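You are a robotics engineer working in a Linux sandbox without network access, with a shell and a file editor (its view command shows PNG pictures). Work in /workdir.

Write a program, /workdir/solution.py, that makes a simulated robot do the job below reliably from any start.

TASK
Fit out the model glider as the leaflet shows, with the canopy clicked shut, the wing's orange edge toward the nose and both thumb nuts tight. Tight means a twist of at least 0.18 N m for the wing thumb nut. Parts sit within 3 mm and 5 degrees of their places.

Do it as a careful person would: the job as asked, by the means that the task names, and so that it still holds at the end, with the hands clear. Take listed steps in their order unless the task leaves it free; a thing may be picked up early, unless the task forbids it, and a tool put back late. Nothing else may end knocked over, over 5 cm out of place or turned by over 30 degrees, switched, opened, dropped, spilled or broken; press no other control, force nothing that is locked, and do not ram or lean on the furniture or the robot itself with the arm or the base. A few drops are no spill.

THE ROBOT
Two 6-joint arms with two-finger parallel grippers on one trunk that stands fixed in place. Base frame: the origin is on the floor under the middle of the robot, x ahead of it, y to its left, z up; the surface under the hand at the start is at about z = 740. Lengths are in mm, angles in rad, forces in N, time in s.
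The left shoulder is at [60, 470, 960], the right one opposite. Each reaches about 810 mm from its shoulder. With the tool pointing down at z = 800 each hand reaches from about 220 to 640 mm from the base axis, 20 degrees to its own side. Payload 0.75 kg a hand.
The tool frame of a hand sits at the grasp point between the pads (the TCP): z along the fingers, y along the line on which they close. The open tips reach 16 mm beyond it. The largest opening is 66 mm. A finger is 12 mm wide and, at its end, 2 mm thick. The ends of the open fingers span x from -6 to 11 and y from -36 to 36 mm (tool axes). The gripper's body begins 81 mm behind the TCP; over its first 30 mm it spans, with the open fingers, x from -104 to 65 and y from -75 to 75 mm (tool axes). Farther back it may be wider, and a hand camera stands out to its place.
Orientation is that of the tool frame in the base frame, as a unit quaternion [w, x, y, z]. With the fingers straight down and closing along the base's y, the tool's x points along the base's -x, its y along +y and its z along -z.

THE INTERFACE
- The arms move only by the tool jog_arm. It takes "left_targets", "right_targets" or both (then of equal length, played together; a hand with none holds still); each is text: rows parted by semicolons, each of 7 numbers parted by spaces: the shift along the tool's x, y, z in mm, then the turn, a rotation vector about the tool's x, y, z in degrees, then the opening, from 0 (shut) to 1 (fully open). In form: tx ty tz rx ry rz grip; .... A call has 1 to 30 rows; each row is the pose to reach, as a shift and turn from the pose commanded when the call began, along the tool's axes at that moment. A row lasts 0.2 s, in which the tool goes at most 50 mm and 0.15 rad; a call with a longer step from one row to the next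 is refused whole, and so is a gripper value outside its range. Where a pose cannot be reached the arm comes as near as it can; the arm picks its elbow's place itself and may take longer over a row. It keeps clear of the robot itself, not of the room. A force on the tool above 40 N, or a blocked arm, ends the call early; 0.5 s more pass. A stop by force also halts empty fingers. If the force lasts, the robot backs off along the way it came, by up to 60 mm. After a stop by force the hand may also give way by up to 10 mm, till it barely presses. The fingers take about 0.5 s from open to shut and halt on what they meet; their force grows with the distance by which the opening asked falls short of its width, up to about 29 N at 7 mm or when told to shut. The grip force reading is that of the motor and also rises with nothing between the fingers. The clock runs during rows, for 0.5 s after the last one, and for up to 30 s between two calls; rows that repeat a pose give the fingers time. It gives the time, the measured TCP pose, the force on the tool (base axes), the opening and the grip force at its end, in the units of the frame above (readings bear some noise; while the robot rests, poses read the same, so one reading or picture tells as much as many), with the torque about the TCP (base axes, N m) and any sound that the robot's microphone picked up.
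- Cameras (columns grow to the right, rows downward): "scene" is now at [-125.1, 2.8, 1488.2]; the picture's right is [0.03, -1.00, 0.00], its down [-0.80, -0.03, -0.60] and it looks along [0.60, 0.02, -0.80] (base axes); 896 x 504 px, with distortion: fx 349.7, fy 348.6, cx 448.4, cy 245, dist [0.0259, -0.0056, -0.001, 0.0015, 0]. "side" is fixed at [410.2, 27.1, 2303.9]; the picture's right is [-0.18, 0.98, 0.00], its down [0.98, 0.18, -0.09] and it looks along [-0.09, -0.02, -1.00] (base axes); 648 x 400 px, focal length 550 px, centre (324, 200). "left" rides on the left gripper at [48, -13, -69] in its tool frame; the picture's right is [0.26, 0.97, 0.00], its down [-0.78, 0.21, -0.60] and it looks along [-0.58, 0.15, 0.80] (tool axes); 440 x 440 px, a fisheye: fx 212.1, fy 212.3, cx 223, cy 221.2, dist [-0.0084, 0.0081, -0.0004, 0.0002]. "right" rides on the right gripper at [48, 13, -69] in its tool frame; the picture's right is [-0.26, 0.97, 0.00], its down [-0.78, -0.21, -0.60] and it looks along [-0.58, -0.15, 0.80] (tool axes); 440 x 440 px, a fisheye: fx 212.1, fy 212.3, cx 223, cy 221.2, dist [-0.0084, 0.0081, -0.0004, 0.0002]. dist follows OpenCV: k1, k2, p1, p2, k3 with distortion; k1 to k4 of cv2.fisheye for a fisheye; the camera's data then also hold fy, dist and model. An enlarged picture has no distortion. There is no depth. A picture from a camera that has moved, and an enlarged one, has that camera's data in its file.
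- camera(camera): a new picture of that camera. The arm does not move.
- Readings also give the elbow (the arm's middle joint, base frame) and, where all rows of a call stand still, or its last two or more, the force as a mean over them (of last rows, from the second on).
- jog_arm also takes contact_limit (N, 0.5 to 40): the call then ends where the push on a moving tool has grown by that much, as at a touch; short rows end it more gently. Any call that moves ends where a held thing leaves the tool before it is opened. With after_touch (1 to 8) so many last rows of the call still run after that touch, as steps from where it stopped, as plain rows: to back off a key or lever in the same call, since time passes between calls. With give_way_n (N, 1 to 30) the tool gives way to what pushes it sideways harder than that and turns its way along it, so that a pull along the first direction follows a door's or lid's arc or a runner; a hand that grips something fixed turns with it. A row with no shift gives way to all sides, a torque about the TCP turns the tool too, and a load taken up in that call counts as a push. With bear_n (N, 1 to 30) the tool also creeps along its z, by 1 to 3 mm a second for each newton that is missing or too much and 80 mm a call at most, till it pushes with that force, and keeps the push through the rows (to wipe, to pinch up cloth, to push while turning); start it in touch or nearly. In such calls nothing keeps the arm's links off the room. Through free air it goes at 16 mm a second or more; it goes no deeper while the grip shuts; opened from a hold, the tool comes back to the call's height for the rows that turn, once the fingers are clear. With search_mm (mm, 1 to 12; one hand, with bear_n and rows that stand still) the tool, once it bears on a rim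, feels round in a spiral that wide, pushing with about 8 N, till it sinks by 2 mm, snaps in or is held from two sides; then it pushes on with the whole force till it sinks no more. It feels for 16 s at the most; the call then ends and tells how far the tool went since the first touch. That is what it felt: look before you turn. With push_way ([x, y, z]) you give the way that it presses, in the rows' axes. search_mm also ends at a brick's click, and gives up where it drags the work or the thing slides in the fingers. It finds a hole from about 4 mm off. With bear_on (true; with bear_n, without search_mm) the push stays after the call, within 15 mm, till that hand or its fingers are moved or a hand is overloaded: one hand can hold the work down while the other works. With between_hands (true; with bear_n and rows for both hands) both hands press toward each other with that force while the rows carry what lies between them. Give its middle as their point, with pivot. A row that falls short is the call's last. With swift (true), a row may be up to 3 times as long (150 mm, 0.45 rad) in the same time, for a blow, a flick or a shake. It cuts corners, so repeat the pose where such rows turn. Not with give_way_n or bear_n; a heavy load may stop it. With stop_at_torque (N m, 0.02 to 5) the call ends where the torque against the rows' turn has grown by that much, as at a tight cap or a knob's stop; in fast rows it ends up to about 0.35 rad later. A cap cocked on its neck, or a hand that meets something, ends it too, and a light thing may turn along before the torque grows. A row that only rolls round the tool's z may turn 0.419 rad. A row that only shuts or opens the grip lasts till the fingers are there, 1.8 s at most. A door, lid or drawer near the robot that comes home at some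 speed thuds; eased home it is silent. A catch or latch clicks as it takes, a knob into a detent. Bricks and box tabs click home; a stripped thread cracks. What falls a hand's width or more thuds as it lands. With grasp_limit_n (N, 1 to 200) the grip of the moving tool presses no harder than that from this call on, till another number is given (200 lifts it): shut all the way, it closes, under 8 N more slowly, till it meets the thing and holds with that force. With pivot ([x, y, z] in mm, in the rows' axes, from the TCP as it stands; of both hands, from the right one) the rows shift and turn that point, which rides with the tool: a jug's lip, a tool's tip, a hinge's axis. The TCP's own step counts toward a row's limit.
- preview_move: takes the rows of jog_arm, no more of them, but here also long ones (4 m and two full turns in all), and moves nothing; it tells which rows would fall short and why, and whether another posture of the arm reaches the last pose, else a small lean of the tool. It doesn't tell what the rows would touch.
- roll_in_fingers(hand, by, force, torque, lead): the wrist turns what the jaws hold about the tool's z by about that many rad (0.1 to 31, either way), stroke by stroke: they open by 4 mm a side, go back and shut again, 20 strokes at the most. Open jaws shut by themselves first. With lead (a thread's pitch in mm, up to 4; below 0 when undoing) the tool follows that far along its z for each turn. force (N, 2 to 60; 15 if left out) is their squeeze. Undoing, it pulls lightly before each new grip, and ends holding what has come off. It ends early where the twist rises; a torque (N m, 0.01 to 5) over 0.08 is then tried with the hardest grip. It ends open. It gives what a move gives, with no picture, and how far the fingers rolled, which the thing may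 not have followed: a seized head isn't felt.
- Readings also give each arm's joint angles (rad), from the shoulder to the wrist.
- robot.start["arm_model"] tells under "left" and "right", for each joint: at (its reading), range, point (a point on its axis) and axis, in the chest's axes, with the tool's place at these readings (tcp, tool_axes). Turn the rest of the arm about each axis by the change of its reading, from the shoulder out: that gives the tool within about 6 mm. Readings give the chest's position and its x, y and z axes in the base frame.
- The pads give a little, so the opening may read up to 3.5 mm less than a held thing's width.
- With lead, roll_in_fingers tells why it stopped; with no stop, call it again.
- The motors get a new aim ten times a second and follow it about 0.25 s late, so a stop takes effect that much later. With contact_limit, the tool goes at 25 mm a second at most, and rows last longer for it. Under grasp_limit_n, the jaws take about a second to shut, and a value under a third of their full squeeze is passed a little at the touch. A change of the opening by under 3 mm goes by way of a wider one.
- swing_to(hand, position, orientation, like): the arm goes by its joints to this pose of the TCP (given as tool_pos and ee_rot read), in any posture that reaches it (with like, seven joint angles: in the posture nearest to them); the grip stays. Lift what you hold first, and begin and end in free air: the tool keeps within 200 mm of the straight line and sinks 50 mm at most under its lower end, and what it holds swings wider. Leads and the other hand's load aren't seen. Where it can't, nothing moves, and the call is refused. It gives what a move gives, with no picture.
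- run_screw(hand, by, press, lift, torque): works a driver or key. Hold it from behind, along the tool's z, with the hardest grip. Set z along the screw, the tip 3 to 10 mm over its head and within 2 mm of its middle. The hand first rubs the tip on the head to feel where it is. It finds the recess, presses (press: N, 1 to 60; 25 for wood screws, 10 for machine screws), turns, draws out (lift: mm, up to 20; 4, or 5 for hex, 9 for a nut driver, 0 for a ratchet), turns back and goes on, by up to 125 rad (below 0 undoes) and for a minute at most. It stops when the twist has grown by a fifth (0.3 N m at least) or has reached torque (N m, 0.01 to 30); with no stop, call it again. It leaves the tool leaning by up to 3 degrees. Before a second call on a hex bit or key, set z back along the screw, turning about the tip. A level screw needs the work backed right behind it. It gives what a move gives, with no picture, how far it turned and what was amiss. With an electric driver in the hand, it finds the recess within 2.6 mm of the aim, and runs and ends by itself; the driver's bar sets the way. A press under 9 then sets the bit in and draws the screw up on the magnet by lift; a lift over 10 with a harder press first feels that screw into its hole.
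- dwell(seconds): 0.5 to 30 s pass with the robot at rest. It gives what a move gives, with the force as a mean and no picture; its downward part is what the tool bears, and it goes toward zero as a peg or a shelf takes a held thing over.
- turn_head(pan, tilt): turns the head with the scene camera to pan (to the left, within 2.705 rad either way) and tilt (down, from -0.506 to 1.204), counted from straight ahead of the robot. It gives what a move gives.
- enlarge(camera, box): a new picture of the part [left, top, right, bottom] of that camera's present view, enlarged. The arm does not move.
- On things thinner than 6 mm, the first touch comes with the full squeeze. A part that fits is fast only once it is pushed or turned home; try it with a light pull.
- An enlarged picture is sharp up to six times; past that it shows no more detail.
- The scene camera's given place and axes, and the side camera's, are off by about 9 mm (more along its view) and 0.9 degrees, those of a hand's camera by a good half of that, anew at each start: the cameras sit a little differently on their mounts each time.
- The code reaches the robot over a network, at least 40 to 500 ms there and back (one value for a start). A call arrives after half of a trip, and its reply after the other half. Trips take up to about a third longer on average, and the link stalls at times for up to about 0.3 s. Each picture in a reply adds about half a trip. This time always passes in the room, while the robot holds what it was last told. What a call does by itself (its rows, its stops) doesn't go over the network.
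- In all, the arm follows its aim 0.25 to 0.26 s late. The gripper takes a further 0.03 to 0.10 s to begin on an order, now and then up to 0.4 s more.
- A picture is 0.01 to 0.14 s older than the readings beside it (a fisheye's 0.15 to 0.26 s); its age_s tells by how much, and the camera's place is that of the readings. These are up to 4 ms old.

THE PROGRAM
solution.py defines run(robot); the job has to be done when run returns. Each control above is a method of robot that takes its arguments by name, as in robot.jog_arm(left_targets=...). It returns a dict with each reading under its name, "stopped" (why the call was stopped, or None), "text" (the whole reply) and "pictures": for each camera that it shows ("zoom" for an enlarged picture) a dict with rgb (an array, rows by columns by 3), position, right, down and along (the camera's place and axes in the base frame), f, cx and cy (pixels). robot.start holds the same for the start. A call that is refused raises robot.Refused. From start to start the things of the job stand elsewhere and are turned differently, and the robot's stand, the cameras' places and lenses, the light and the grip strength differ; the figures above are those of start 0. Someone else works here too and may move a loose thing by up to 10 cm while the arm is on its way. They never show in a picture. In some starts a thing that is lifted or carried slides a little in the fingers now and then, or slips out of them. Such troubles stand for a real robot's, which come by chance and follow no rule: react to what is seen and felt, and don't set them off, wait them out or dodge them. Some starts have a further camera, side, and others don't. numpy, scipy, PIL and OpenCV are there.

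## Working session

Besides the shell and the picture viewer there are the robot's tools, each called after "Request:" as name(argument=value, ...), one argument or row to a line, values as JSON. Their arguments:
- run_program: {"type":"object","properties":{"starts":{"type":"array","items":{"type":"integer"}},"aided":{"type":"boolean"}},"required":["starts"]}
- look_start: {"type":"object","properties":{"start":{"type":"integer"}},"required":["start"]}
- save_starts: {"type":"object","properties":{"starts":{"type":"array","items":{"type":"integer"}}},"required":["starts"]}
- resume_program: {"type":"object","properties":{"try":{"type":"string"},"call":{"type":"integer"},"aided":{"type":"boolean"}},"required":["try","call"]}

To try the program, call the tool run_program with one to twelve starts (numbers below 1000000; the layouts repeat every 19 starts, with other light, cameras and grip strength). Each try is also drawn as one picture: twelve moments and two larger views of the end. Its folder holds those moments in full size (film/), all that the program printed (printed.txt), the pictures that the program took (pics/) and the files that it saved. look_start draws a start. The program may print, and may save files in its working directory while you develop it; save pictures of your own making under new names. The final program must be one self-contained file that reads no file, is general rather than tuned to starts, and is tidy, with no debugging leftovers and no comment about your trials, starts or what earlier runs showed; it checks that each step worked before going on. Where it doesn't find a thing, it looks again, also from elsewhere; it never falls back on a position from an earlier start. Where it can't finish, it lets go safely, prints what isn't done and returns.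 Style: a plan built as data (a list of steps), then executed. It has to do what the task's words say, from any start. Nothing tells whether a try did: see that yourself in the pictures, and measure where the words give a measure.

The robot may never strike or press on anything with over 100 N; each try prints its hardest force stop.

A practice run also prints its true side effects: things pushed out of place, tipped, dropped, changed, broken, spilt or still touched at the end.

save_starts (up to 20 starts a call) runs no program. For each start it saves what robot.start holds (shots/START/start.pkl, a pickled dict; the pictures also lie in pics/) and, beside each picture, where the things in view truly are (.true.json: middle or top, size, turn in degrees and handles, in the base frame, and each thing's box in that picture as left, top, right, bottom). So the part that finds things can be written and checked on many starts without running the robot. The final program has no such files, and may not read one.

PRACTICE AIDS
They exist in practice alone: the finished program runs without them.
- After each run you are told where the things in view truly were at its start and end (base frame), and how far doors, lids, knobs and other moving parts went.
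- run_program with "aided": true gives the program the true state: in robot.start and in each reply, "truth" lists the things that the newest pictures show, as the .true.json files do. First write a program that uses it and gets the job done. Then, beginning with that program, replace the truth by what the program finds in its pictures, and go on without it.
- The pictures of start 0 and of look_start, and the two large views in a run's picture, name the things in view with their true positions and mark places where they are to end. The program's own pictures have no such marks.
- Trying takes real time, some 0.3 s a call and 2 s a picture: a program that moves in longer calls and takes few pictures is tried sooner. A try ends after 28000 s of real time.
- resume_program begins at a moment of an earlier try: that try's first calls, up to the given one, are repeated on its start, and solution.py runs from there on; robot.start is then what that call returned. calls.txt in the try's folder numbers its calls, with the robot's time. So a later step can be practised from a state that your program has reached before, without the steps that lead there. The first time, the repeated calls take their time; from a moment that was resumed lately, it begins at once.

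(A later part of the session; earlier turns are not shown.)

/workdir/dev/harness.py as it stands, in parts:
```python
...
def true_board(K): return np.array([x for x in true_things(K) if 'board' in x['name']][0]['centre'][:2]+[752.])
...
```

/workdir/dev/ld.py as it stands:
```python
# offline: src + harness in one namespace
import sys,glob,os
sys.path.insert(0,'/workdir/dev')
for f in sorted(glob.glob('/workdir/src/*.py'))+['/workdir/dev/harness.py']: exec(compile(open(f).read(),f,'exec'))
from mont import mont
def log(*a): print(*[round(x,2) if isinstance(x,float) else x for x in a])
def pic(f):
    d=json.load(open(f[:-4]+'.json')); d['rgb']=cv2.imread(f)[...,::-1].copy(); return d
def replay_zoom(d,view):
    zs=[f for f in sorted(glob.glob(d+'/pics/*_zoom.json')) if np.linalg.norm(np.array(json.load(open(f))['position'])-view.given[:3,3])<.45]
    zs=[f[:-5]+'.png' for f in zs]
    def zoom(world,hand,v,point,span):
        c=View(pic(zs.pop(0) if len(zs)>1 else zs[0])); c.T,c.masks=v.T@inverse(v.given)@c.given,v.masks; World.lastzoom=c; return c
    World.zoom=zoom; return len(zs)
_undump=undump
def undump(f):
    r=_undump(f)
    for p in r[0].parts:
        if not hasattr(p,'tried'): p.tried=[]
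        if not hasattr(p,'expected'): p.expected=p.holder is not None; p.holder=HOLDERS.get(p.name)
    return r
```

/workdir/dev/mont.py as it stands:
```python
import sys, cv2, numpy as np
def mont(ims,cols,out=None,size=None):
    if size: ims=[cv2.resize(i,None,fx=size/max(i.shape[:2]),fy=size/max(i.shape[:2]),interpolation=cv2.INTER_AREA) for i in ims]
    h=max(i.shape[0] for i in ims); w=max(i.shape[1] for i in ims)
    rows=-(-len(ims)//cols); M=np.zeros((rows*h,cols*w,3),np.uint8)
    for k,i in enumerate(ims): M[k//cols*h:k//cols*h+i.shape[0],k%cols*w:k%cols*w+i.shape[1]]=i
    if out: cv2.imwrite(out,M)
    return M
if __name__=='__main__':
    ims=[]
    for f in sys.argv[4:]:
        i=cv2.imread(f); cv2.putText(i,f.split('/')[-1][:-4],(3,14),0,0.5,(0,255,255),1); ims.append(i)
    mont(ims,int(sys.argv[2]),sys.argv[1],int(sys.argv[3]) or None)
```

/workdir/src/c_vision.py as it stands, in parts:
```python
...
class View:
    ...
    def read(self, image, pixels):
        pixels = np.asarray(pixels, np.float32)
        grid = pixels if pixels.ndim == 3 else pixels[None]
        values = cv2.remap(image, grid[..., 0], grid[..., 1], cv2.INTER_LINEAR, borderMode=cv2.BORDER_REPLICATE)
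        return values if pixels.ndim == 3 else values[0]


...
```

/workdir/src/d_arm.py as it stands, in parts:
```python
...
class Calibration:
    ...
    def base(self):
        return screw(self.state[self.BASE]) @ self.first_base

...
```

```bash
cd /workdir && cat src/d_arm.py; ls runs/024_start221/pics | tail -30; ls -d runs/*_start{12,31,50,69,88,164,183,202} 2>/dev/null
```

```text
# ---------------------------------------------------------------- arms

UPPER_ARM = np.array([59.55, 0, 300])
FOREARM = 300.0
WRIST_TO_TCP = 199.7
SHOULDER = {"left": np.array([60, 470, 960.0]), "right": np.array([60, -470, 960.0])}
JOINT_SIGNS = {"left": np.array([-1, 1, 1, -1, 1, -1]), "right": np.ones(6)}
# The elbow is kept bent and the wrist away from its singular posture, inside the joints' true ranges.
JOINT_LOW = np.array([-1.3, -1.0, 0.5, -1.9, 0.35, -2.95])
JOINT_HIGH = np.array([1.7, 1.15, 2.6, 1.9, 2.12, 2.95])
# How far a joint sags, how far it trails a slow command because of friction, and how its moves scatter.
SAG = np.array([0, 20, 10, 0, 0, 0]) / 1000
TRAIL = np.array([5.5, 12, 6.5, 2, 1.5, 4]) / 1000
SCATTER = np.array([1.4, 2, 2.8, 1.8, 2.2, 2.5]) / 1000
# Joints that keep still best when their command is in the middle of the friction's dead band.
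CENTRED = np.array([True, False, True, False, False, False])
JOINT_SETS = np.array(list(itertools.product((0, 1), repeat=6)))
FULL_GAP = 66.0
# The most that friction adds to the reading of a twist about the fingers, in N m.
ROLL_FRICTION = 0.2


def spin(axis, angles):
    """Rotations about the y (1) or z (2) axis by an array of angles."""
    R = np.zeros(np.shape(angles) + (3, 3))
    i, j = (axis + 1) % 3, (axis + 2) % 3
    R[..., axis, axis] = 1
    R[..., i, i] = R[..., j, j] = np.cos(angles)
    R[..., j, i] = np.sin(angles)
    R[..., i, j] = -R[..., j, i]
    return R


def forward(side, joints):
    """TCP poses and elbow places in the base frame, for one set of joint angles or for many."""
    q = np.moveaxis(joints * JOINT_SIGNS[side], -1, 0)
    upper = spin(2, q[0]) @ spin(1, q[1])
    fore = upper @ spin(1, q[2])
    elbow = SHOULDER[side] + upper @ UPPER_ARM
    T = np.zeros(q.shape[1:] + (4, 4))
    T[..., :3, :3] = fore @ spin(2, q[3]) @ spin(1, q[4]) @ spin(2, q[5])
    T[..., :3, 3] = elbow + FOREARM * fore[..., 2] + WRIST_TO_TCP * T[..., :3, 2]
    T[..., 3, 3] = 1
    return T, elbow


def backward(side, T):
    """Joint angles for TCP poses in the base frame. For poses out of reach the arm points at them."""
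    x, y, z = np.moveaxis(T[..., :3, 3] - WRIST_TO_TCP * T[..., :3, 2] - SHOULDER[side], -1, 0)
    length, lead = np.linalg.norm(UPPER_ARM), np.arctan2(UPPER_ARM[0], UPPER_ARM[2])
    bend = np.arccos(np.clip((x * x + y * y + z * z - length ** 2 - FOREARM ** 2) / (2 * length * FOREARM), -1, 0.98))
    waist = np.arctan2(y, x)
    lift = np.arctan2(np.hypot(x, y), z) - np.arctan2(FOREARM * np.sin(bend), length + FOREARM * np.cos(bend))
    M = np.swapaxes(spin(2, waist) @ spin(1, lift + bend), -1, -2) @ T[..., :3, :3]
    wrist = np.arctan2(M[..., 1, 2], M[..., 0, 2]), np.arccos(np.clip(M[..., 2, 2], -1, 1)), np.arctan2(M[..., 2, 1], -M[..., 2, 0])
    return np.stack([waist, lift - lead, bend + lead, *wrist], -1) * JOINT_SIGNS[side]


def joint_room(joints):
    """How far, in rad, joint angles stay from the nearest limit."""
    return np.minimum(joints - JOINT_LOW, JOINT_HIGH - joints).min(-1)


def screw(twist):
    return pose(rotation(twist[3:]), twist[:3])


class Calibration:
    """A Kalman filter over what stands between an arm's readings and its true pose in the kit frame.

    The state holds the base's error, the joints' offsets, their play at the present posture and the
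    error of the camera's mount.
    """
    BASE, OFFSETS, PLAY, MOUNT = (slice(k, k + 6) for k in range(0, 24, 6))
    PLAY_SPREAD = np.array([1.2, 1.5, 2, 3, 3, 3]) / 1000

    def __init__(self, side, base, mount):
        self.side, self.first_base, self.mount = side, base, mount
        self.state = np.zeros(24)
        self.covariance = np.diag(np.r_[16, 16, 5, np.array([0.4, 0.4, 1.2, 1, 1.2, 1.2, 2.5, 2.5, 2.5]) * DEG,
                                        self.PLAY_SPREAD, 0.3, 0.3, 0.4, np.full(3, 0.35 * DEG)] ** 2)

    def base(self):
        return screw(self.state[self.BASE]) @ self.first_base

    def offsets(self):
        return self.state[self.OFFSETS] + self.state[self.PLAY]

    def hand(self, joints):
        return self.base() @ forward(self.side, joints + self.offsets())[0] @ TIP

    def joints(self, T):
        return backward(self.side, inverse(self.base()) @ T @ inverse(TIP)) - self.offsets()

    def camera_in_hand(self):
        return screw(self.state[self.MOUNT]) @ self.mount

    def camera(self, joints):
        return self.hand(joints) @ self.camera_in_hand()

    def slopes(self, joints):
        here, state, columns = self.camera(joints), self.state, []
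        for step in np.eye(24) * 1e-5:
            self.state = state + step
            columns.append(twist_between(here, self.camera(joints)) / 1e-5)
        self.state = state
        return np.array(columns).T

    def doubt(self, joints):
        """The covariance of the camera's pose."""
        J = self.slopes(joints)
        return J @ self.covariance @ J.T

    def moved(self, distance):
        """The play of the joints is drawn anew as they move by so many rad."""
        kept = np.ones(24)
        kept[self.PLAY] = np.exp(-0.03 - distance / 0.3)
        self.state = self.state * kept
        self.covariance = self.covariance * np.outer(kept, kept)
        self.covariance[self.PLAY, self.PLAY] += np.diag(self.PLAY_SPREAD ** 2 * (1 - kept[self.PLAY] ** 2))

    def learn(self, joints, camera, covariance):
        """Takes in where the camera was seen to be, as a fit that began from this filter's belief."""
        change = twist_between(self.camera(joints), camera)
        self.covariance = self.covariance * max(1, (4 + change @ np.linalg.solve(self.doubt(joints), change)) / 10)
        for _ in range(2):
            J = self.slopes(joints)
            gain = self.covariance @ J.T @ np.linalg.inv(J @ self.covariance @ J.T)
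            self.state = self.state + gain @ twist_between(self.camera(joints), camera)
        self.covariance = self.covariance - gain @ (J @ self.covariance @ J.T - covariance) @ gain.T


class Trouble(Exception):
    """Something went otherwise than planned."""


class Hand:
    """One arm with its gripper. Joint angles are as read; poses are true ones in the kit frame.

    The arm takes only moves relative to its last command, so the hand keeps a belief about that
    command, its aim, and corrects it whenever the readings show how far the joints trail.
    """

    def __init__(self, robot, side, sounds):
        self.robot, self.side, self.sounds = robot, side, sounds
        self.calibration = None
        self.holding = self.hold = None
        # The seat, if any, at which the other hand has failed to hold the glider down for this one.
        self.unaided_at = None
        self.hold_support = self.held_gap = 0.0
        self.idle_twists = [ROLL_FRICTION] * 2
        self.take_readings(robot.start)
        self.given_mount = inverse(self.read_pose) @ View(robot.start["pictures"][side]).given
        self.set_lead(np.zeros(6))
        self.opening = FULL_GAP

    def take_readings(self, reply):
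        def reading(name):
            return np.array(reply[f"{self.side}_{name}"], float)
        self.read_pose = pose(Rotation.from_quat(np.roll(reading("ee_rot"), -1)).as_matrix(), reading("tool_pos"))
        self.joints = np.delete(reading("joint angles"), 2)
        self.joints[:3] = backward(self.side, pose(forward(self.side, self.joints)[0], self.read_pose[:3, 3]))[:3]
        self.gap = float(reading("finger_gap"))
        self.force = reading("mean force" if f"{self.side}_mean force" in reply else "wrist_force")
        self.torque = reading("wrist_torque")
        self.sounds += re.findall(r"\w+", str(reply.get("heard", "")))

    def come_to_rest(self):
        for _ in range(4):
            before = self.read_pose[:3, 3]
            self.take_readings(self.robot.dwell(seconds=0.5))
            if np.linalg.norm(self.read_pose[:3, 3] - before) < 2:
                break

    def pose(self):
        return self.calibration.hand(self.joints)

    def held_pose(self):
        return self.pose() @ self.hold

    def as_read(self, way):
        """A direction of the kit frame in the base axes of the readings."""
        return self.read_pose[:3, :3] @ self.pose()[:3, :3].T @ way

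    def resistance(self, way):
        """The force that the hand meets along a direction."""
        return float(-self.force @ self.as_read(way))

    def twist(self, axis):
        """The torque about an axis that the hand meets when it turns clockwise."""
        return float(self.torque @ self.as_read(axis))

    def lead(self):
        return backward(self.side, self.aim) + SAG - self.joints

    def set_lead(self, lead):
        self.aim = forward(self.side, self.joints - SAG + lead)[0]

    def note_trailing(self, planned, moved):
        """Corrects the aim after a move in free air, where the joints that moved trail as planned."""
        lead, followed = self.lead(), moved * np.sign(planned) > 0.0015
        expected = np.where(followed, planned, np.clip(lead, -TRAIL, TRAIL))
        trust = np.minimum(np.where(followed, 0.3, 0.6) + np.abs(moved).max() / 0.15, 1)
        self.set_lead(lead + trust * (expected - lead))

    def jog(self, aims, **options):
        """Makes one call with a row for each commanded TCP pose. Returns why it was stopped, if it was."""
        rows = [np.r_[D[:3, 3], rotvec(D) / DEG, self.opening / FULL_GAP] for D in inverse(self.aim) @ aims]
        text = "; ".join(" ".join(f"{value:.3f}" for value in row) for row in rows)
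        reply = self.robot.jog_arm(**{f"{self.side}_targets": text}, **options)
        before, self.aim = self.joints, self.aim @ screw(np.r_[rows[-1][:3], rows[-1][3:6] * DEG])
        self.take_readings(reply)
        self.calibration.moved(np.abs(self.joints - before))
        if reply["stopped"] or "bear_n" in options:
            self.set_lead(np.zeros(6))
        return reply["stopped"]

    def command(self, aims, opening=None, rest=0, **options):
        """Plays commanded TCP poses as rows. The grip changes with the first of them."""
        self.opening = self.opening if opening is None else float(np.clip(opening, 0, FULL_GAP))
        aims = list(aims) + [aims[-1]] * rest
        for first in range(0, len(aims), 30):
            stopped = self.jog(aims[first:first + 30], **options)
            if stopped:
                return stopped
        return None

    def rows_through(self, commands, step):
        """Evenly spaced poses along a path of joint angles, none too far from the one before."""
        marks = np.linspace(0, len(commands) - 1, 20 * (len(commands) - 1) + 1)
        fine = np.stack([np.interp(marks, np.arange(len(commands)), q) for q in np.transpose(commands)], 1)
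        T = forward(self.side, fine)[0]
        turns = np.linalg.norm(np.diff(T[:, :3, :3], axis=0), axis=(1, 2)) / np.sqrt(2)
        shifts = np.linalg.norm(np.diff(T[:, :3, 3], axis=0), axis=1)
        effort = np.r_[0, np.cumsum(np.maximum(shifts / step, turns / min(step / 50, 0.135)))]
        rows = np.linspace(0, effort[-1], int(effort[-1]) + 2)[1:]
        return list(forward(self.side, np.stack([np.interp(rows, effort, q) for q in fine.T], 1))[0])

    def follow(self, *legs, step=45.0, free=True, **options):
        """Goes along paths of joint angles, leading each joint by what it sags and trails."""
        rows, before, commands = [], self.joints, [backward(self.side, self.aim)]
        lead = np.clip(self.lead(), -TRAIL, TRAIL)
        for leg in legs:
            commands = commands[-1:]
            for after in leg:
                lead = np.where(np.abs(after - before) > 0.002, np.sign(after - before) * TRAIL * (1 if step < 10 else 0.8), lead)
                commands += [before + 0.1 * (after - before) - SAG + lead, after - SAG + lead]
                before = after
            rows += self.rows_through(commands, step)
        start = self.joints
        stopped = self.command(rows, **options)
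        if free and not stopped:
            moved = np.abs(self.joints - start)
            self.note_trailing(lead, np.sign(lead) * moved * (moved > 0.004))
        return stopped

    def trace(self, path, step, **options):
        """Moves the command just as a path of joint angles moves, so that joints with little to do stay still."""
        return self.command(self.rows_through(backward(self.side, self.aim) + path - path[0], step), **options)

    def line(self, start, end):
        """Joint angles along a straight line."""
        twist = twist_between(start, end)
        count = int(max(np.linalg.norm(twist[:3]) / 20, np.linalg.norm(twist[3:]) / 0.1)) + 1
        return self.calibration.joints(np.array([nudge(start, twist * (k + 1) / count) for k in range(count)]))

    def go(self, *targets, **options):
        legs = [self.line(a, b) for a, b in zip((self.pose(),) + targets, targets)]
        if joint_room(np.vstack(legs)).min() < -0.25:
            raise Trouble(f"the {self.side} hand can't reach that far")
        return self.follow(*legs, **options)

    def miss(self, target, way):
        """The twist to a target, weighted by what matters on a move along the way, and the weights."""
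        along = np.outer(way, way)
        weights = block_diag(np.eye(3) - 0.6 * along, (0.4 * np.eye(3) + 0.3 * along) / DEG)
        return weights @ twist_between(self.pose(), target), weights

    def creep(self, target, way=Z, free=True):
        """A small exact move. Joints whose scatter would do more harm than good stay still. Tells whether any moved."""
        miss, weights = self.miss(target, way)
        here, lead = self.pose(), self.lead()
        J = weights @ np.array([twist_between(here, T) for T in self.calibration.hand(self.joints + 1e-5 * np.eye(6))]).T / 1e-5
        changes = np.linalg.pinv(J * JOINT_SETS[:, None]) @ miss * JOINT_SETS
        doubts = (0.7 * SCATTER + 0.06 * np.abs(np.sign(changes) * TRAIL - lead) + 0.04 * np.abs(changes)) * JOINT_SETS
        change = changes[(((changes @ J.T - miss) ** 2).sum(1) + ((doubts * np.linalg.norm(J, axis=0)) ** 2).sum(1)).argmin()]
        if not change.any():
            return False
        start, lead = self.joints, np.where(change, np.sign(change) * TRAIL, lead * ~CENTRED)
        commands = [backward(self.side, self.aim), start + 0.2 * change - SAG + lead, start + change - SAG + lead]
        if not self.command(self.rows_through(commands, 3 if free else 2), rest=1 if free else 2) and free:
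            self.note_trailing(lead, (self.joints - start) * (change != 0))
        return True

    def settle(self, target, way=Z, within=0.8, tries=3):
        """Creeps on till the readings put the hand at the target."""
        for _ in range(tries):
            if np.linalg.norm(self.miss(target, way)[0]) < within or not self.creep(target, way):
                break

    def push(self, way, distance, **options):
        """Moves the command on along a direction, whatever the hand meets."""
        steps = np.linspace(0, distance, int(abs(distance) / 2) + 2)[1:]
        return self.command([shift(self.as_read(way) * s) @ self.aim for s in steps], rest=2, **options)

    def wring(self, point, axis, angle):
        """Turns the command on clockwise about an axis through a point, whatever the hand meets."""
        centre = apply(self.aim @ TIP @ inverse(self.pose()), point)
        return self.command([shift(centre) @ turn(self.as_read(axis), -angle) @ shift(-centre) @ self.aim], rest=2)

    def seek(self, way, width):
        """Presses along a direction and feels round for an opening."""
        own_way = self.pose()[:3, :3].T @ way
        if not self.command([self.aim], rest=2, bear_n=5, search_mm=width, push_way=own_way.round(4).tolist()):
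            # A search that runs out leaves the command far from the hand. Any stop brings it back.
            self.push(way, 12, contact_limit=0.5)

    def relax(self):
        """Takes the load off a hand that leans on something, without moving it."""
        self.command(self.rows_through([backward(self.side, self.aim), self.joints - SAG], 4), rest=1)

    def grip(self, opening, **options):
        return self.command([self.aim], opening=opening, **options)
436_zoom.json
436_zoom.png
446_right.json
446_right.png
447_zoom.json
447_zoom.png
451_right.json
451_right.png
452_zoom.json
452_zoom.png
461_right.json
461_right.png
462_zoom.json
462_zoom.png
466_right.json
466_right.png
475_right.json
475_right.png
478_right.json
478_right.png
486_right.json
486_right.png
489_right.json
489_right.png
498_right.json
498_right.png
501_right.json
501_right.png
509_right.json
509_right.png
runs/011_start12
runs/013_start12
runs/019_start88
runs/022_start183
runs/023_start202
```

```bash
cd /workdir && sed -n 85,116p src/b_models.py; grep -n "\.base\b" src/*.py | cut -c1-170; sed -n 1,125p src/i_finding.py
```

```text
def frustum(near, far):
    """Corners between two cross-sections of a finger, each as (x0, x1, y0, y1, z) in the tool frame."""
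    return np.array([(x, y, s[4]) for s in (near, far) for x in s[:2] for y in s[2:4]]) - TIP[:3, 3]


FINGER = frustum((-1.3, 8.6, 0, 1.6, 16), (-20.4, 18.5, 5.2, 24, -35))
KNUCKLE = frustum((-20.5, 18.6, 5.1, 24.1, -34), (-30, 32, 6, 29, -48)), frustum((-30, 32, 6, 29, -48), (-27, 27, 7, 29, -81))
PALM = Shape(("finger", frustum((-40, -30, -130, 130, -57), (-40, -30, -130, 130, -130))))


def finger_pair(gap, *solids):
    return Shape(*[("finger", (corners + (0, gap / 2, 0)) * (1, side, 1)) for corners in solids for side in (-1, 1)])


def skin(corners, spacing):
    """Points on the surface of a solid with eight corners that are ordered like those of a frustum."""
    c = np.reshape(corners, (2, 2, 2, 3))
    counts = [int(np.linalg.norm(np.diff(c, axis=k), axis=-1).max() / spacing) + 2 for k in range(3)]
    grid = np.stack(np.meshgrid(*[np.linspace(0, 1, n) for n in counts], indexing="ij"), -1).reshape(-1, 3)
    a, b, d = (np.c_[1 - t, t] for t in grid[((grid == 0) | (grid == 1)).any(1)].T)
    return np.einsum("ni,nj,nk,ijkc->nc", a, b, d, c)


FINGER_SKIN = skin(frustum((-1.3, 8.6, 0, 1.6, 16), (-8.8, 12.5, 2, 10.4, -4)), 5)
SHANK_SKIN = np.vstack([skin(frustum((-8.8, 12.5, 2, 10.4, -4), (-20.4, 18.5, 5.2, 24, -35)), 10),
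                        skin(KNUCKLE[1], 14)])
BODY_SKIN = np.vstack([skin(frustum((-30, 30, -75, 75, -79), (-38, 38, -75, 75, -115)), 20),
                       skin(frustum((44, 67, -24, 24, -66), (44, 69, -24, 24, -92)), 20),
                       skin(frustum((-108, -68, -23, 23, -96), (-122, -40, -23, 23, -145)), 20),
                       skin(frustum((-45, 35, -35, 35, -130), (-45, 45, -40, 40, -235)), 30)])
BACKDROP = Shape(("table", box(-900, 900, -900, 900, 150, 160)))
src/d_arm.py:90:        return self.base() @ forward(self.side, joints + self.offsets())[0] @ TIP
src/d_arm.py:93:        return backward(self.side, inverse(self.base()) @ T @ inverse(TIP)) - self.offsets()
src/f_world.py:22:        self.base = self.seen = self.glider_home = None
src/f_world.py:43:        return Relief(self.standing(*but), self.base)
src/f_world.py:86:        self.base = inverse(pose(turn(Z, rotvec(seen)[2]), (*place[:2], TABLE_HEIGHT + BOARD_THICKNESS)))
src/f_world.py:88:            hand.calibration = Calibration(side, self.base, inverse(TIP) @ hand.given_mount)
src/f_world.py:122:        view.masks.append(Body(PLATFORM, self.base, mask=True))
src/h_routes.py:138:    elbows = apply(hand.calibration.base(), forward(hand.side, hand.calibration.joints(poses))[1])
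src/i_finding.py:21:        from_shoulder = np.linalg.norm(point - apply(world.base, SHOULDER[candidate.side]))
src/i_finding.py:46:        level = view.faces(points, 6) & (hits.normal[:, 2] > 0.5) & ~beside_fingers & (apply(inverse(world.base), self.points)[:, 0] > 176)
src/i_finding.py:257:    left, right = (hand.calibration.base() for hand in world.hands.values())
src/i_finding.py:258:    world.base = nudge(left, twist_between(left, right) / 2)
src/j_skills.py:108:        put_aside(world, other, Relief(world.standing(other) + [Body(ELBOW_ROOM, shift(part.middle()))], world.base))
src/j_skills.py:443:    return Relief(world.standing(*but) + added, world.base)
src/j_skills.py:537:    shoulders = apply(world.base, list(SHOULDER.values()))[:, :2]
src/j_skills.py:551:    here, fixtures = world.fuselage.T, Relief([world.board], world.base)
src/j_skills.py:566:    return next((T for T in options if all(pick_cost(world, part, Relief([world.board] + glider_at(world, T), world.base))
src/l_plan.py:122:        if world.base is not None:
# ---------------------------------------------------------------- finding the parts

SPOTS = np.array([(x, y, 0.0) for x in (-80, 90) for y in (-410, -260, -90, 90, 260, 410)])
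LEVEL = spread((5, 5, 0.4), (0.3, 0.3, 8))
LOOSE = spread(4, 10)
SURE = 0.4
METALS = "gold", "steel"
FREE_TABLE = np.array([(-215, -528), (300, 620)])


def aim_camera(world, point, distance=160.0, hand=None, unlike=()):
    """Brings a hand's camera over a point, from elsewhere than the given places. Returns the hand."""
    poses = shift(point) @ ATTITUDES @ shift(-35, 0, -distance)
    relief, options = world.relief(), []
    for candidate in [hand] if hand else [h for h in world.hands.values() if not h.holding]:
        eyes = (poses @ candidate.calibration.mount)[:, :3, 3]
        swing = np.abs(candidate.calibration.joints(poses) - candidate.joints).max(1)
        cost = working_cost(candidate, poses, FULL_GAP, relief) + 0.3 * swing
        for place in unlike:
            cost += 3 * np.clip(1 - np.linalg.norm(eyes - place, axis=1) / (0.7 * distance + 40), 0, None)
        from_shoulder = np.linalg.norm(point - apply(world.base, SHOULDER[candidate.side]))
        options.append((cost.min() + from_shoulder / 150, candidate, poses[cost.argmin()]))
    cost, hand, target = min(options, key=lambda o: o[0])
    if not np.isfinite(cost):
        raise Trouble("no hand can get a view of that place")
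    make_way_for(world, hand)
    travel(world, hand, target, opening=FULL_GAP, rest=1)
    return hand


class Standouts:
    """A map of how a view differs from the level surfaces that should be in it."""
    CELL = 3.0

    def __init__(self, world, view):
        foot = view.at_height(view.centre, 0.0)[0] * 0.4 + view.T[:3, 3] * 0.6
        grid = np.mgrid[-330:331:self.CELL, -330:331:self.CELL].transpose(1, 2, 0) + foot[:2]
        points = np.c_[grid.reshape(-1, 2), np.full(grid.size // 2, 6.0)]
        self.eye, self.size = view.T[:3, 3], grid.shape[:2]
        self.rays = unit(points - self.eye)
        signal = view.read(view.signal, view.project(points).reshape(grid.shape))
        expected = [Body(part.shape, part.holder) for part in world.parts if part.expected]
        hits = cast(self.eye, self.rays, world.scenery(view) + expected)
        self.points = self.eye + self.rays * hits.depth[:, None]
        beside_fingers = cv2.dilate(np.float32(self.points[:, 2] > 110).reshape(self.size), np.ones((7, 7))).ravel() > 0
        level = view.faces(points, 6) & (hits.normal[:, 2] > 0.5) & ~beside_fingers & (apply(inverse(world.base), self.points)[:, 0] > 176)
        self.bare, self.floor = np.zeros(self.size, np.float32), np.zeros_like(signal)
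        for material, trust in (("table", 1), ("wood", 1), ("mat", 1), ("grey", 0.7), ("white", 0.4)):
            surface = cv2.erode(np.float32(level & (hits.colour == COLOURS[material]).all(1)).reshape(self.size), np.ones((3, 3)))
            weight = surface
            for _ in range(4):
                mean = cv2.GaussianBlur(signal * weight[..., None], (0, 0), 12) / (cv2.GaussianBlur(weight, (0, 0), 12)[..., None] + 1e-6)
                weight = surface / (1 + ((signal - mean) ** 2).sum(2) / 15 ** 2) ** 2
            self.bare += trust * surface
            self.floor += mean * surface[..., None]
        self.change = signal - self.floor
        places = self.points[:, :2]
        self.free = level & ((places > FREE_TABLE[0]) & (places < FREE_TABLE[1])).all(1) & (surroundings(*(places - (8, 0)).T) < 0)

    def explain(self, part):
        covered = cast(self.eye, self.rays, [part]).body.reshape(self.size) == 0
        self.bare *= 1 - cv2.dilate(np.float32(covered), np.ones((7, 7)))

    def merit(self, kind):
        """How much each point of the surfaces stands out in the way that a kind of part would."""
        weights = np.array([0.5, 1, 1], np.float32)
        change = self.change * weights
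        if kind.paint in METALS:
            # Metal may have any brightness. Unlike a shadow it has sharp edges.
            near = np.float32(self.bare > 0)[..., None]
            smooth = cv2.GaussianBlur(change * near, (0, 0), 1.5) / (cv2.GaussianBlur(near, (0, 0), 1.5)[..., None] + 1e-6)
            merit = 3 * np.linalg.norm(change - smooth, axis=2)
        else:
            along = (change * unit((CHANNELS @ COLOURS[kind.paint] - self.floor) * weights)).sum(2)
            merit = np.clip(3 * along - 2 * np.linalg.norm(change, axis=2), 0, None)
        merit = np.float32(np.minimum(merit, 70) * self.bare)
        # What runs on for longer than the part is something else.
        length = int((2 * kind.radius + 45) / self.CELL)
        merit -= np.maximum(*[cv2.morphologyEx(merit, cv2.MORPH_OPEN, np.ones(line)) for line in ((1, length), (length, 1))])
        return cv2.GaussianBlur(merit, (0, 0), 0.6 * kind.girth / self.CELL).ravel() * self.free

    def places(self, kind, count, least):
        merit, places = self.merit(kind), []
        while len(places) < count and merit.max() > least:
            places.append(self.points[merit.argmax()])
            merit[np.linalg.norm(self.points - places[-1], axis=1) < 1.5 * kind.girth + 8] = 0
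        return places


def has_paint(world, part, view, paint):
    """Whether the picture has one of the part's colours where it is believed to be."""
    eye, bodies = view.T[:3, 3], world.scenery(view, part)
    points = apply(part.T, part.kind.centre + np.concatenate([s * (part.kind.skin - part.kind.centre) for s in (0.3, 0.55, 0.8)]))
    points = points[view.faces(points)]
    hits = cast(eye, unit(points - eye), bodies)
    materials = np.array([solid.material for solid in part.shape.solids])
    own = (hits.body == len(bodies) - 1) & (materials[hits.solid % len(materials)] == paint)
    hidden = np.array([not body.mask for body in bodies[:-1]] + [False, False])[hits.body]
    if own.sum() < 3 or hidden.mean() > 0.75:
        return False
    light, *tint = view.read(view.signal, view.project(points[own])).mean(0)
    if paint in ("black", "white", "steel"):
        return np.hypot(*tint) < 0.3 * light + 18 and dict(black=light < 130, white=light > 110, steel=light > 35)[paint]
    return np.hypot(*tint) > 14 and angle_between(np.array(tint), (CHANNELS @ COLOURS[paint])[1:]) < 40 * DEG


def convincing(world, part, view, likely):
    """Whether a fit is good enough. A sensor that mirrors the board shows few edges, but its green band gives it away."""
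    return likely > SURE or likely > SURE - 0.15 and part.name == "sensor" and has_paint(world, part, view, "green")


def floors(world, points, below, *but):
    """The height of whatever lies under each point and is lower than a limit."""
    tops = np.array([solid.top(body.T, *points.T[:2]) for body in world.standing(*but) for solid in body.shape.solids])
    return np.where(tops < below, tops, -1e3).max(0, initial=-BOARD_THICKNESS)


def hovering(world, part):
    """How far the part is believed to be above what it should rest on."""
    points, middle = apply(part.T, part.shape.corners), part.middle()
    return (points[:, 2] - floors(world, 0.8 * points + 0.2 * middle, middle[2] + 6, part)).min()


def refine(world, part, view, reach):
    """Fits a loose part to a picture, lying flat if that does about as well as leaning. Returns how likely the fit is."""
```

```bash
cd /workdir && sed -n 125,320p src/i_finding.py; grep -n PLATFORM src/b_models.py
```

```text
    """Fits a loose part to a picture, lying flat if that does about as well as leaning. Returns how likely the fit is."""
    def likelihood(information, reaches):
        return world.fit_part(part, view, information, reaches) - 0.03 * np.clip(abs(hovering(world, part)) - 1.5, 0, 6)

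    scale = view.scale(part.middle())[0]
    results = [(likelihood(LOOSE, (max(reach * scale, 12), max(1.2 * scale, 6), 3)) - 0.08, part.T)]
    middle = part.middle()
    ups = np.array([S[:3, :3] @ up for S in part.kind.symmetries for up, _ in part.kind.rests]) @ part.T[:3, :3].T
    if ups[:, 2].max() > np.cos(20 * DEG):
        part.T = shift(middle) @ pose(swing_onto(ups[ups[:, 2].argmax()], Z)) @ shift(-middle) @ part.T
        sight = middle - view.T[:3, 3]
        part.T = shift(-hovering(world, part) * sight / min(sight[2], -30)) @ part.T
        results.append((likelihood(LEVEL, (max(2 * scale, 10), 6, 3)), part.T))
    likely, part.T = max(results, key=lambda r: r[0])
    middle = part.middle()[None]
    others = world.standing(part, world.board, *(world.glider()[1:] if part.name == "canopy" else []))
    taken = any(body.shape.depth_inside(apply(inverse(body.T), middle), 4) > 0 for body in others)
    return likely * has_paint(world, part, view, part.kind.paint) * (not taken)


def sort_out(world, part, view):
    """Refines a part's pose, also trying the poses that are easily mixed up with it. Returns how likely the best is."""
    for _ in range(3):
        believed, results = part.T, []
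        for number, mix_up in enumerate([np.eye(4)] + part.kind.mix_ups):
            part.T = believed @ mix_up
            likely = refine(world, part, view, 5)
            results.append((likely - 0.02 * bool(number) - part.kind.oddness(part.T), likely, part.T))
        _, likely, part.T = max(results, key=lambda r: r[0])
        if likely > 0.75 or not part.kind.differ(part.T, believed):
            break
    return likely


def guess_poses(world, part, view, place, stances, count):
    """Unlike poses in which the part's outline best matches a place in a view, with one of some directions up."""
    kind, pixel, guesses, chosen = part.kind, view.project(place), [], []
    gradients = Gradients(view, kind.grain * view.scale(place)[0])
    around = floors(world, lathe([(0, 1), (0, 14)], place, sides=6), place[2] + 15, part)
    for floor in np.unique(around.round())[-2:]:
        for up in stances:
            for yaw in kind.yaws(up, (15 if kind.radius < 40 else 7.5) * DEG):
                height = apply(kind.resting(up, yaw, 0, 0, floor), kind.centre)[2]
                part.T = kind.resting(up, yaw, *view.at_height(pixel, height)[0, :2], floor)
                score, offset = gradients.slide(Edges(view, part, [world.table, world.board, *view.masks, part], 60))
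                guesses.append((score, kind.resting(up, yaw, *view.at_height(pixel + offset, height)[0, :2], floor)))
    for _, guess in sorted(guesses, key=lambda g: -g[0]):
        if len(chosen) < count and all(kind.differ(guess, T) for T in chosen):
            chosen.append(guess)
    return chosen


def recognise(world, part, view, place):
    """Tries a part in all the ways it can lie or lean at a place in a view. Returns how likely the best is."""
    results = []
    for stances in ([up for up, _ in part.kind.rests], part.kind.leans):
        for part.T in guess_poses(world, part, view, place, stances, 4):
            results.append((refine(world, part, view, 3 * part.kind.grain), part.T))
        likely, part.T = max(results, key=lambda r: r[0])
        if not 0.12 < likely < 0.68:
            break
    return sort_out(world, part, view) if likely > SURE - 0.15 else likely


def try_holder(world, part, view):
    """Fits a part where its holder keeps it. Returns how likely it is there."""
    part.T = part.holder
    reach = np.clip(6 * view.scale(part.middle())[0], 10, 20)
    return world.fit_part(part, view, LEVEL, (reach, 6, 3)) * has_paint(world, part, view, part.kind.paint)


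def check_holders(world, view):
    """Looks for missing parts in those of the kit's holders that a view shows."""
    for part in world.parts:
        if part.T is None and part.holder is not None and view.faces(apply(part.holder, part.kind.centre), 30)[0]:
            part.expected = False
            if try_holder(world, part, view) < SURE:
                part.T = None


def closeup(world, hand, view, place, span):
    """An enlarged picture of all that lies within a span round a place; the view itself if that is too wide for one."""
    return view if view.scale(place)[0] * span > 120 else world.zoom(hand, view, place, span)


def search_view(world, hand, view, wanted, keen=False):
    """Looks for lost parts in the hand's present view; if keen, at faint hints too."""
    check_holders(world, view)
    wanted = [part for part in wanted if part.T is None and not part.expected]
    standouts, closeups, tried = Standouts(world, view) if wanted else None, [], set()

    def view_of(place, kind):
        for close in closeups:
            if close.faces(lathe([(10, kind.radius + 8)], place, sides=8)).all():
                return close
        close = closeup(world, hand, view, place, kind.radius + 30)
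        closeups.extend([close] * (close is not view))
        return close

    for part in sorted(wanted, key=lambda p: (p.kind.paint in METALS, -p.kind.radius)):
        for place in standouts.places(part.kind, 3, 10 if keen else 17 if part.kind.paint in METALS else 22):
            if (part.name, *place) not in tried:
                tried.add((part.name, *place))
                close = view_of(place, part.kind)
                if convincing(world, part, close, recognise(world, part, close, place)):
                    standouts.explain(part)
                    break
                part.T = None


def find_kit(world):
    """Finds the board, then each camera's place on its hand and each hand's place over the board."""
    robot = world.robot
    picture = robot.start["pictures"]["scene"]
    glances = [(0, 0.95), (0.25, 1.1), (-0.25, 0.8), (0, 1.2)]
    while not world.find_board(picture):
        if not glances:
            raise Trouble("the kit's board isn't in sight")
        pan, tilt = glances.pop(0)
        robot.turn_head(pan=pan, tilt=tilt)
        picture = robot.camera(camera="scene")["pictures"]["scene"]
    for hand, side in zip(world.hands.values(), (1, -1)):
        shots = []
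        for spot in ((0, side * 130, 0), (-40, side * 330, 0)):
            aim_camera(world, np.array(spot, float), 190, hand)
            shots.append((world.snap(hand), hand.joints))
        if not world.find_fingers(hand, [view for view, _ in shots]):
            raise Trouble(f"the {hand.side} hand's camera doesn't show its fingers")
        for view, joints in shots:
            hand.calibration.moved(np.abs(joints - hand.joints))
            hand.joints = joints
            check_holders(world, world.look(hand, view))
    left, right = (hand.calibration.base() for hand in world.hands.values())
    world.base = nudge(left, twist_between(left, right) / 2)
    world.glider_home = world.fuselage.T


def find_glider(world):
    """Looks at the glider from above, and searches its surroundings if it has been moved."""
    view = world.look(aim_camera(world, apply(world.fuselage.T, (0, 0, 50))))
    if (world.seen or 0) < 0.36:
        if not world.relocate(view, 105, 35):
            raise Trouble("can't find the glider")
        world.disturb(3, 2)


def look_round(world, wanted, keen):
    """Looks over the table till the wanted parts are found, at each spot from elsewhere than the last times."""
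    unvisited, here = list(range(len(SPOTS))), None
    while unvisited:
        lost = [part for part in wanted if part.T is None]
        if not lost:
            return
        here = lost[0].last_seen if here is None else here
        unvisited.sort(key=lambda k: min(np.linalg.norm(SPOTS[k] - p.last_seen) for p in lost) + 0.5 * np.linalg.norm(SPOTS[k] - here))
        number = unvisited.pop(0)
        here = SPOTS[number]
        hand = aim_camera(world, here, unlike=world.viewpoints[number][-2:])
        view = world.look(hand)
        world.viewpoints[number].append(view.T[:3, 3])
        search_view(world, hand, view, [part for part in world.parts if part.T is None], keen)


def survey(world):
    """A first look at where everything lies. Parts that it misses are searched for when they are due."""
    look_round(world, world.parts, keen=False)


def find_parts(world, wanted):
    """Makes sure that the wanted parts' places are known, going round a second time from elsewhere."""
    for keen in (False, True):
        look_round(world, wanted, keen)
    if any(part.T is None for part in wanted):
        raise Trouble("can't find the " + " or the ".join(part.name for part in wanted if part.T is None))


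def confirm(world, hand, part):
    """Measures a loose part from close by, and looks around for it if it isn't there any more."""
    view, middle = world.look(hand), part.middle()
    close = closeup(world, hand, view, middle, part.kind.radius + 18)
    results = [] if part.in_holder() else [(sort_out(world, part, close), part.T)]
    if part.holder is not None and np.linalg.norm(apply(part.holder, part.kind.centre) - middle) < 60:
        results.append((try_holder(world, part, close) + 0.04, part.T))
    if max(likely for likely, _ in results) < 0.62:
        results.append((recognise(world, part, close, middle) - 0.04, part.T))
    likely, part.T = max(results, key=lambda r: r[0])
    if convincing(world, part, close, likely):
        return True
    part.lose(middle)
    search_view(world, hand, view, [part])
    return False
23:PLATFORM = Shape(("grey", box(-400, 174, -600, 600, TABLE_HEIGHT, 835)))
```

```bash
cd /workdir && cat > w/baseerr.py <<'EOF'
exec(open('/workdir/dev/ld.py').read())
import types
ROB=None
for d in sorted(glob.glob('/workdir/runs/02[23]_start*'))+sorted(glob.glob('/workdir/runs/019_start*')):
    K=int(d.split('start')[-1]); fs=sorted(glob.glob(d+'/*.pkl'),key=os.path.getmtime); fs=[f for f in fs if 'calls' not in f]
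    if not fs: print(d,'none'); continue
    o=[]
    tb=true_board(K)
    for f in (fs[0],fs[len(fs)//3],fs[-1]):
        try: w=undump(f)[0]
        except Exception as e: o+=[str(e)[:30]]; continue
        if f==fs[0]: o+=['base',(w.base[:3,3]+w.base[:3,:3]@tb).round()]
        o+=['|']+[(h.calibration.base()[:3,3]+h.calibration.base()[:3,:3]@tb).round() for h in w.hands.values()]
    print(K,K%19,*o)
EOF
ls runs/022_start183 | head -50; python3 w/baseerr.py 2>&1 | tail -40
```

```text
calls.pkl
calls.txt
ck
film
film.png
log.txt
pics
printed.txt
solution.py
/workdir/runs/022_start171 none
/workdir/runs/022_start172 none
/workdir/runs/022_start173 none
/workdir/runs/022_start175 none
/workdir/runs/022_start177 none
/workdir/runs/022_start178 none
/workdir/runs/022_start180 none
/workdir/runs/022_start181 none
/workdir/runs/022_start183 none
/workdir/runs/022_start186 none
/workdir/runs/022_start187 none
/workdir/runs/022_start188 none
/workdir/runs/023_start191 none
/workdir/runs/023_start192 none
/workdir/runs/023_start195 none
/workdir/runs/023_start199 none
/workdir/runs/023_start202 none
/workdir/runs/023_start206 none
/workdir/runs/019_start76 none
/workdir/runs/019_start77 none
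/workdir/runs/019_start80 none
/workdir/runs/019_start81 none
/workdir/runs/019_start82 none
/workdir/runs/019_start83 none
/workdir/runs/019_start85 none
/workdir/runs/019_start86 none
/workdir/runs/019_start88 none
/workdir/runs/019_start90 none
/workdir/runs/019_start91 none
/workdir/runs/019_start92 none
```

```bash
cd /workdir && ls runs/022_start183/ck | head -40; cat > w/baseerr.py <<'EOF'
exec(open('/workdir/dev/ld.py').read())
ROB=None
for d in sorted(glob.glob('/workdir/runs/02[23]_start*'))+sorted(glob.glob('/workdir/runs/019_start*')):
    K=int(d.split('start')[-1]); fs=sorted(glob.glob(d+'/ck/*'),key=os.path.getmtime)
    if not fs: print(d,'none'); continue
    o=[]
    tb=true_board(K)
    for f in (fs[1],fs[len(fs)//2],fs[-1]):
        try: w=undump(f)[0]
        except Exception as e: o+=[str(e)[:30]]; continue
        if f==fs[1]: o+=['base',(w.base[:3,3]+w.base[:3,:3]@tb).round()]
        o+=['|']+[(h.calibration.base()[:3,3]+h.calibration.base()[:3,:3]@tb).round() for h in w.hands.values()]
    print(K,K%19,*o)
EOF
python3 w/baseerr.py 2>&1 | tail -40
```

```text
0019_rec_canopy.jpg
0020_rec_battery.jpg
0021_rec_logger.jpg
0022_rec_ballast.jpg
0026_rec_sensor.jpg
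0031_rec_nut.jpg
0041_rec_sensor.jpg
0046_con_ballast.jpg
0083_seat_ballast.jpg
0087_con_battery.jpg
0087_rec_battery.jpg
0113_con_battery.jpg
0113_rec_battery.jpg
0149_seat_battery.jpg
0153_con_logger.jpg
0192_seat_logger.jpg
0196_con_canopy.jpg
0232_seat_canopy.jpg
0236_con_nose.jpg
0287_seat_nose.jpg
0292_con_sensor.jpg
0292_rec_sensor.jpg
0316_con_tailplane.jpg
0362_seat_tailplane.jpg
0366_con_fin.jpg
0414_seat_fin.jpg
0418_con_wing.jpg
0452_seat_wing.jpg
0456_con_nut.jpg
0490_seat_nut.jpg
0494_seat_nut.jpg
0504_seat_nut.jpg
0517_seat_nut.jpg
0528_seat_nut.jpg
0538_seat_nut.jpg
0550_seat_nut.jpg
0561_seat_nut.jpg
0574_seat_nut.jpg
0586_seat_nut.jpg
0608_seat_nut.jpg
171 0 base [-11.  -1.   0.] | [-3.  2. -0.] [-11.  -1.   0.] | [-3.  3. -0.] [ 1. -3.  2.] | [-3.  3. -0.] [ 2. -3.  2.]
172 1 base [1. 6. 0.] | [2. 5. 1.] [1. 6. 0.] | [3. 6. 1.] [-8. -4.  1.] | [ 3.  6. -0.] [-8. -4.  0.]
173 2 base [ 8. -2.  0.] | [-3. -6. -0.] [ 8. -2.  0.] | [-0. -2. -1.] [-3. -1. -0.] | [-0. -2. -1.] [-3. -0. -1.]
175 4 base [-10.  -3.   0.] | [-3.  0.  0.] [-10.  -3.   0.] | [-5.  1. -1.] [-2.  0.  2.] | [-4.  2. -1.] [-2.  0.  1.]
177 6 base [-6. 10.  0.] | [4. 7. 0.] [-6. 10.  0.] invalid load key, '\xff'. | [6. 3. 3.] [-1.  0. -0.]
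178 7 base [ 0. -0.  0.] | [-2.  0. -0.] [ 0. -0.  0.] | [-1.  0. -0.] [-3.  2.  1.] | [-1.  1. -0.] [-3.  3.  1.]
180 9 base [-4. -4.  0.] | [-4.  7. -0.] [-4. -4.  0.] | [-2.  5.  0.] [-6.  4. -1.] | [-1.  6. -0.] [-6.  4. -2.]
181 10 base [4. 3. 0.] | [-6. -4. -1.] [4. 3. 0.] | [-3.  0.  1.] [ 3. -3.  1.] | [-2.  1.  2.] [ 2. -2.  2.]
183 12 base [ 9. -8.  0.] | [9. 3. 1.] [ 9. -8.  0.] | [11.  3.  1.] [ 2. -2.  1.] | [11.  3.  1.] [ 1. -2.  1.]
186 15 base [ 16. -13.   0.] | [ 2. -5. -0.] [ 16. -13.   0.] | [-7. -3.  1.] [-6. -2.  0.] | [-7. -4.  1.] [-5. -3.  1.]
187 16 base [4. 4. 0.] | [-1. -1. -0.] [4. 4. 0.] | [ 0. -2.  1.] [-3. -2.  4.] | [ 1. -2.  1.] [-4. -2.  2.]
188 17 base [3. 1. 0.] | [-0. -2.  0.] [3. 1. 0.] | [-0. -1.  0.] [-5. -0. -0.] | [-0. -0. -0.] [-5. -0.  1.]
191 1 base [-6.  1.  0.] | [ 1.  5. -0.] [-6.  1.  0.] | [1. 4. 1.] [-7. -5.  0.] | [1. 4. 1.] [-8. -4. -0.]
192 2 base [-7. 12.  0.] | [-6. -3. -0.] [-7. 12.  0.] | [-1. -3. -2.] [-5.  1.  0.] | [-1. -3. -2.] [-5.  1. -1.]
195 5 base [-7. 20.  0.] | [-4.  9. -1.] [-7. 20.  0.] | [-2.  8.  3.] [ 1. -2.  0.] | [-2.  8.  4.] [ 1. -2.  0.]
199 9 base [-2.  8.  0.] | [ 1. 10.  0.] [-2.  8.  0.] invalid load key, '\xff'. | [ 1. 10.  2.] [-9.  8. -3.]
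202 12 base [-2.  5.  0.] | [8. 1. 1.] [-2.  5.  0.] | [11.  2.  1.] [ 0. -1.  2.] | [11.  2. -0.] [-0. -1.  1.]
206 16 base [-5.  5.  0.] | [-3. -3.  0.] [-5.  5.  0.] | [-0. -3.  1.] [-4. -2.  2.] | [-0. -3.  1.] [-4. -2.  2.]
76 0 base [9. 6. 0.] | [ 1.  6. -0.] [9. 6. 0.] | [ 0.  8. -1.] [ 3. -5.  1.] | [ 1.  7. -2.] [ 3. -4.  1.]
77 1 base [-16.   3.   0.] | [1. 6. 0.] [-16.   3.   0.] | [2. 6. 1.] [-9. -2.  1.] | [2. 6. 1.] [-9. -2. -0.]
80 4 base [-3. -4.  0.] | [-5. -1. -0.] [-3. -4.  0.] invalid load key, '\xff'. | [-8.  2. -3.] [ 2. -1.  2.]
81 5 base [ 1. 10.  0.] | [-4.  7. -1.] [ 1. 10.  0.] | [-5.  7.  5.] [ 5. -6.  1.] | [-5.  7.  5.] [ 5. -5.  1.]
82 6 base [-12.  -1.   0.] | [0. 3. 0.] [-12.  -1.   0.] | [2. 1. 2.] [ 2. -0.  1.] | [3. 1. 3.] [2. 0. 0.]
83 7 base [-12.   3.   0.] | [-4.  0.  0.] [-12.   3.   0.] | [-0.  0.  1.] [-5.  3.  1.] | [-0.  0.  1.] [-5.  3.  1.]
85 9 base [-2. -1.  0.] | [-1.  9. -0.] [-2. -1.  0.] | [-0.  8.  1.] [-9.  8. -0.] | [-0.  8.  1.] [-8.  8. -1.]
86 10 base [ 3. 13.  0.] | [-1. -1. -0.] [ 3. 13.  0.] | [-5.  0.  3.] [ 5. -3.  4.] | [-5.  1.  3.] [ 4. -2.  4.]
88 12 base [ 4. -9.  0.] | [8. 1. 1.] [ 4. -9.  0.] | [12.  1.  1.] [ 1. -3.  0.] | [12.  1.  1.] [ 0. -3.  1.]
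90 14 base [ 2. -8.  0.] | [-5. -5. -0.] [ 2. -8.  0.] | [-2. -3.  2.] [-3. -2.  1.] | [-2. -3.  2.] [-5. -3. -0.]
91 15 base [-10.  -9.   0.] | [-9. -3. -0.] [-10.  -9.   0.] | [-9. -4.  1.] [-10.   1.  -1.] | [-8. -4.  1.] [-11.   1.  -2.]
92 16 base [11. 11.  0.] | [-0. -0.  0.] [11. 11.  0.] | [ 2. -2. -1.] [-2. -3.  3.] | [ 2. -2. -1.] [-3. -3.  1.]
```

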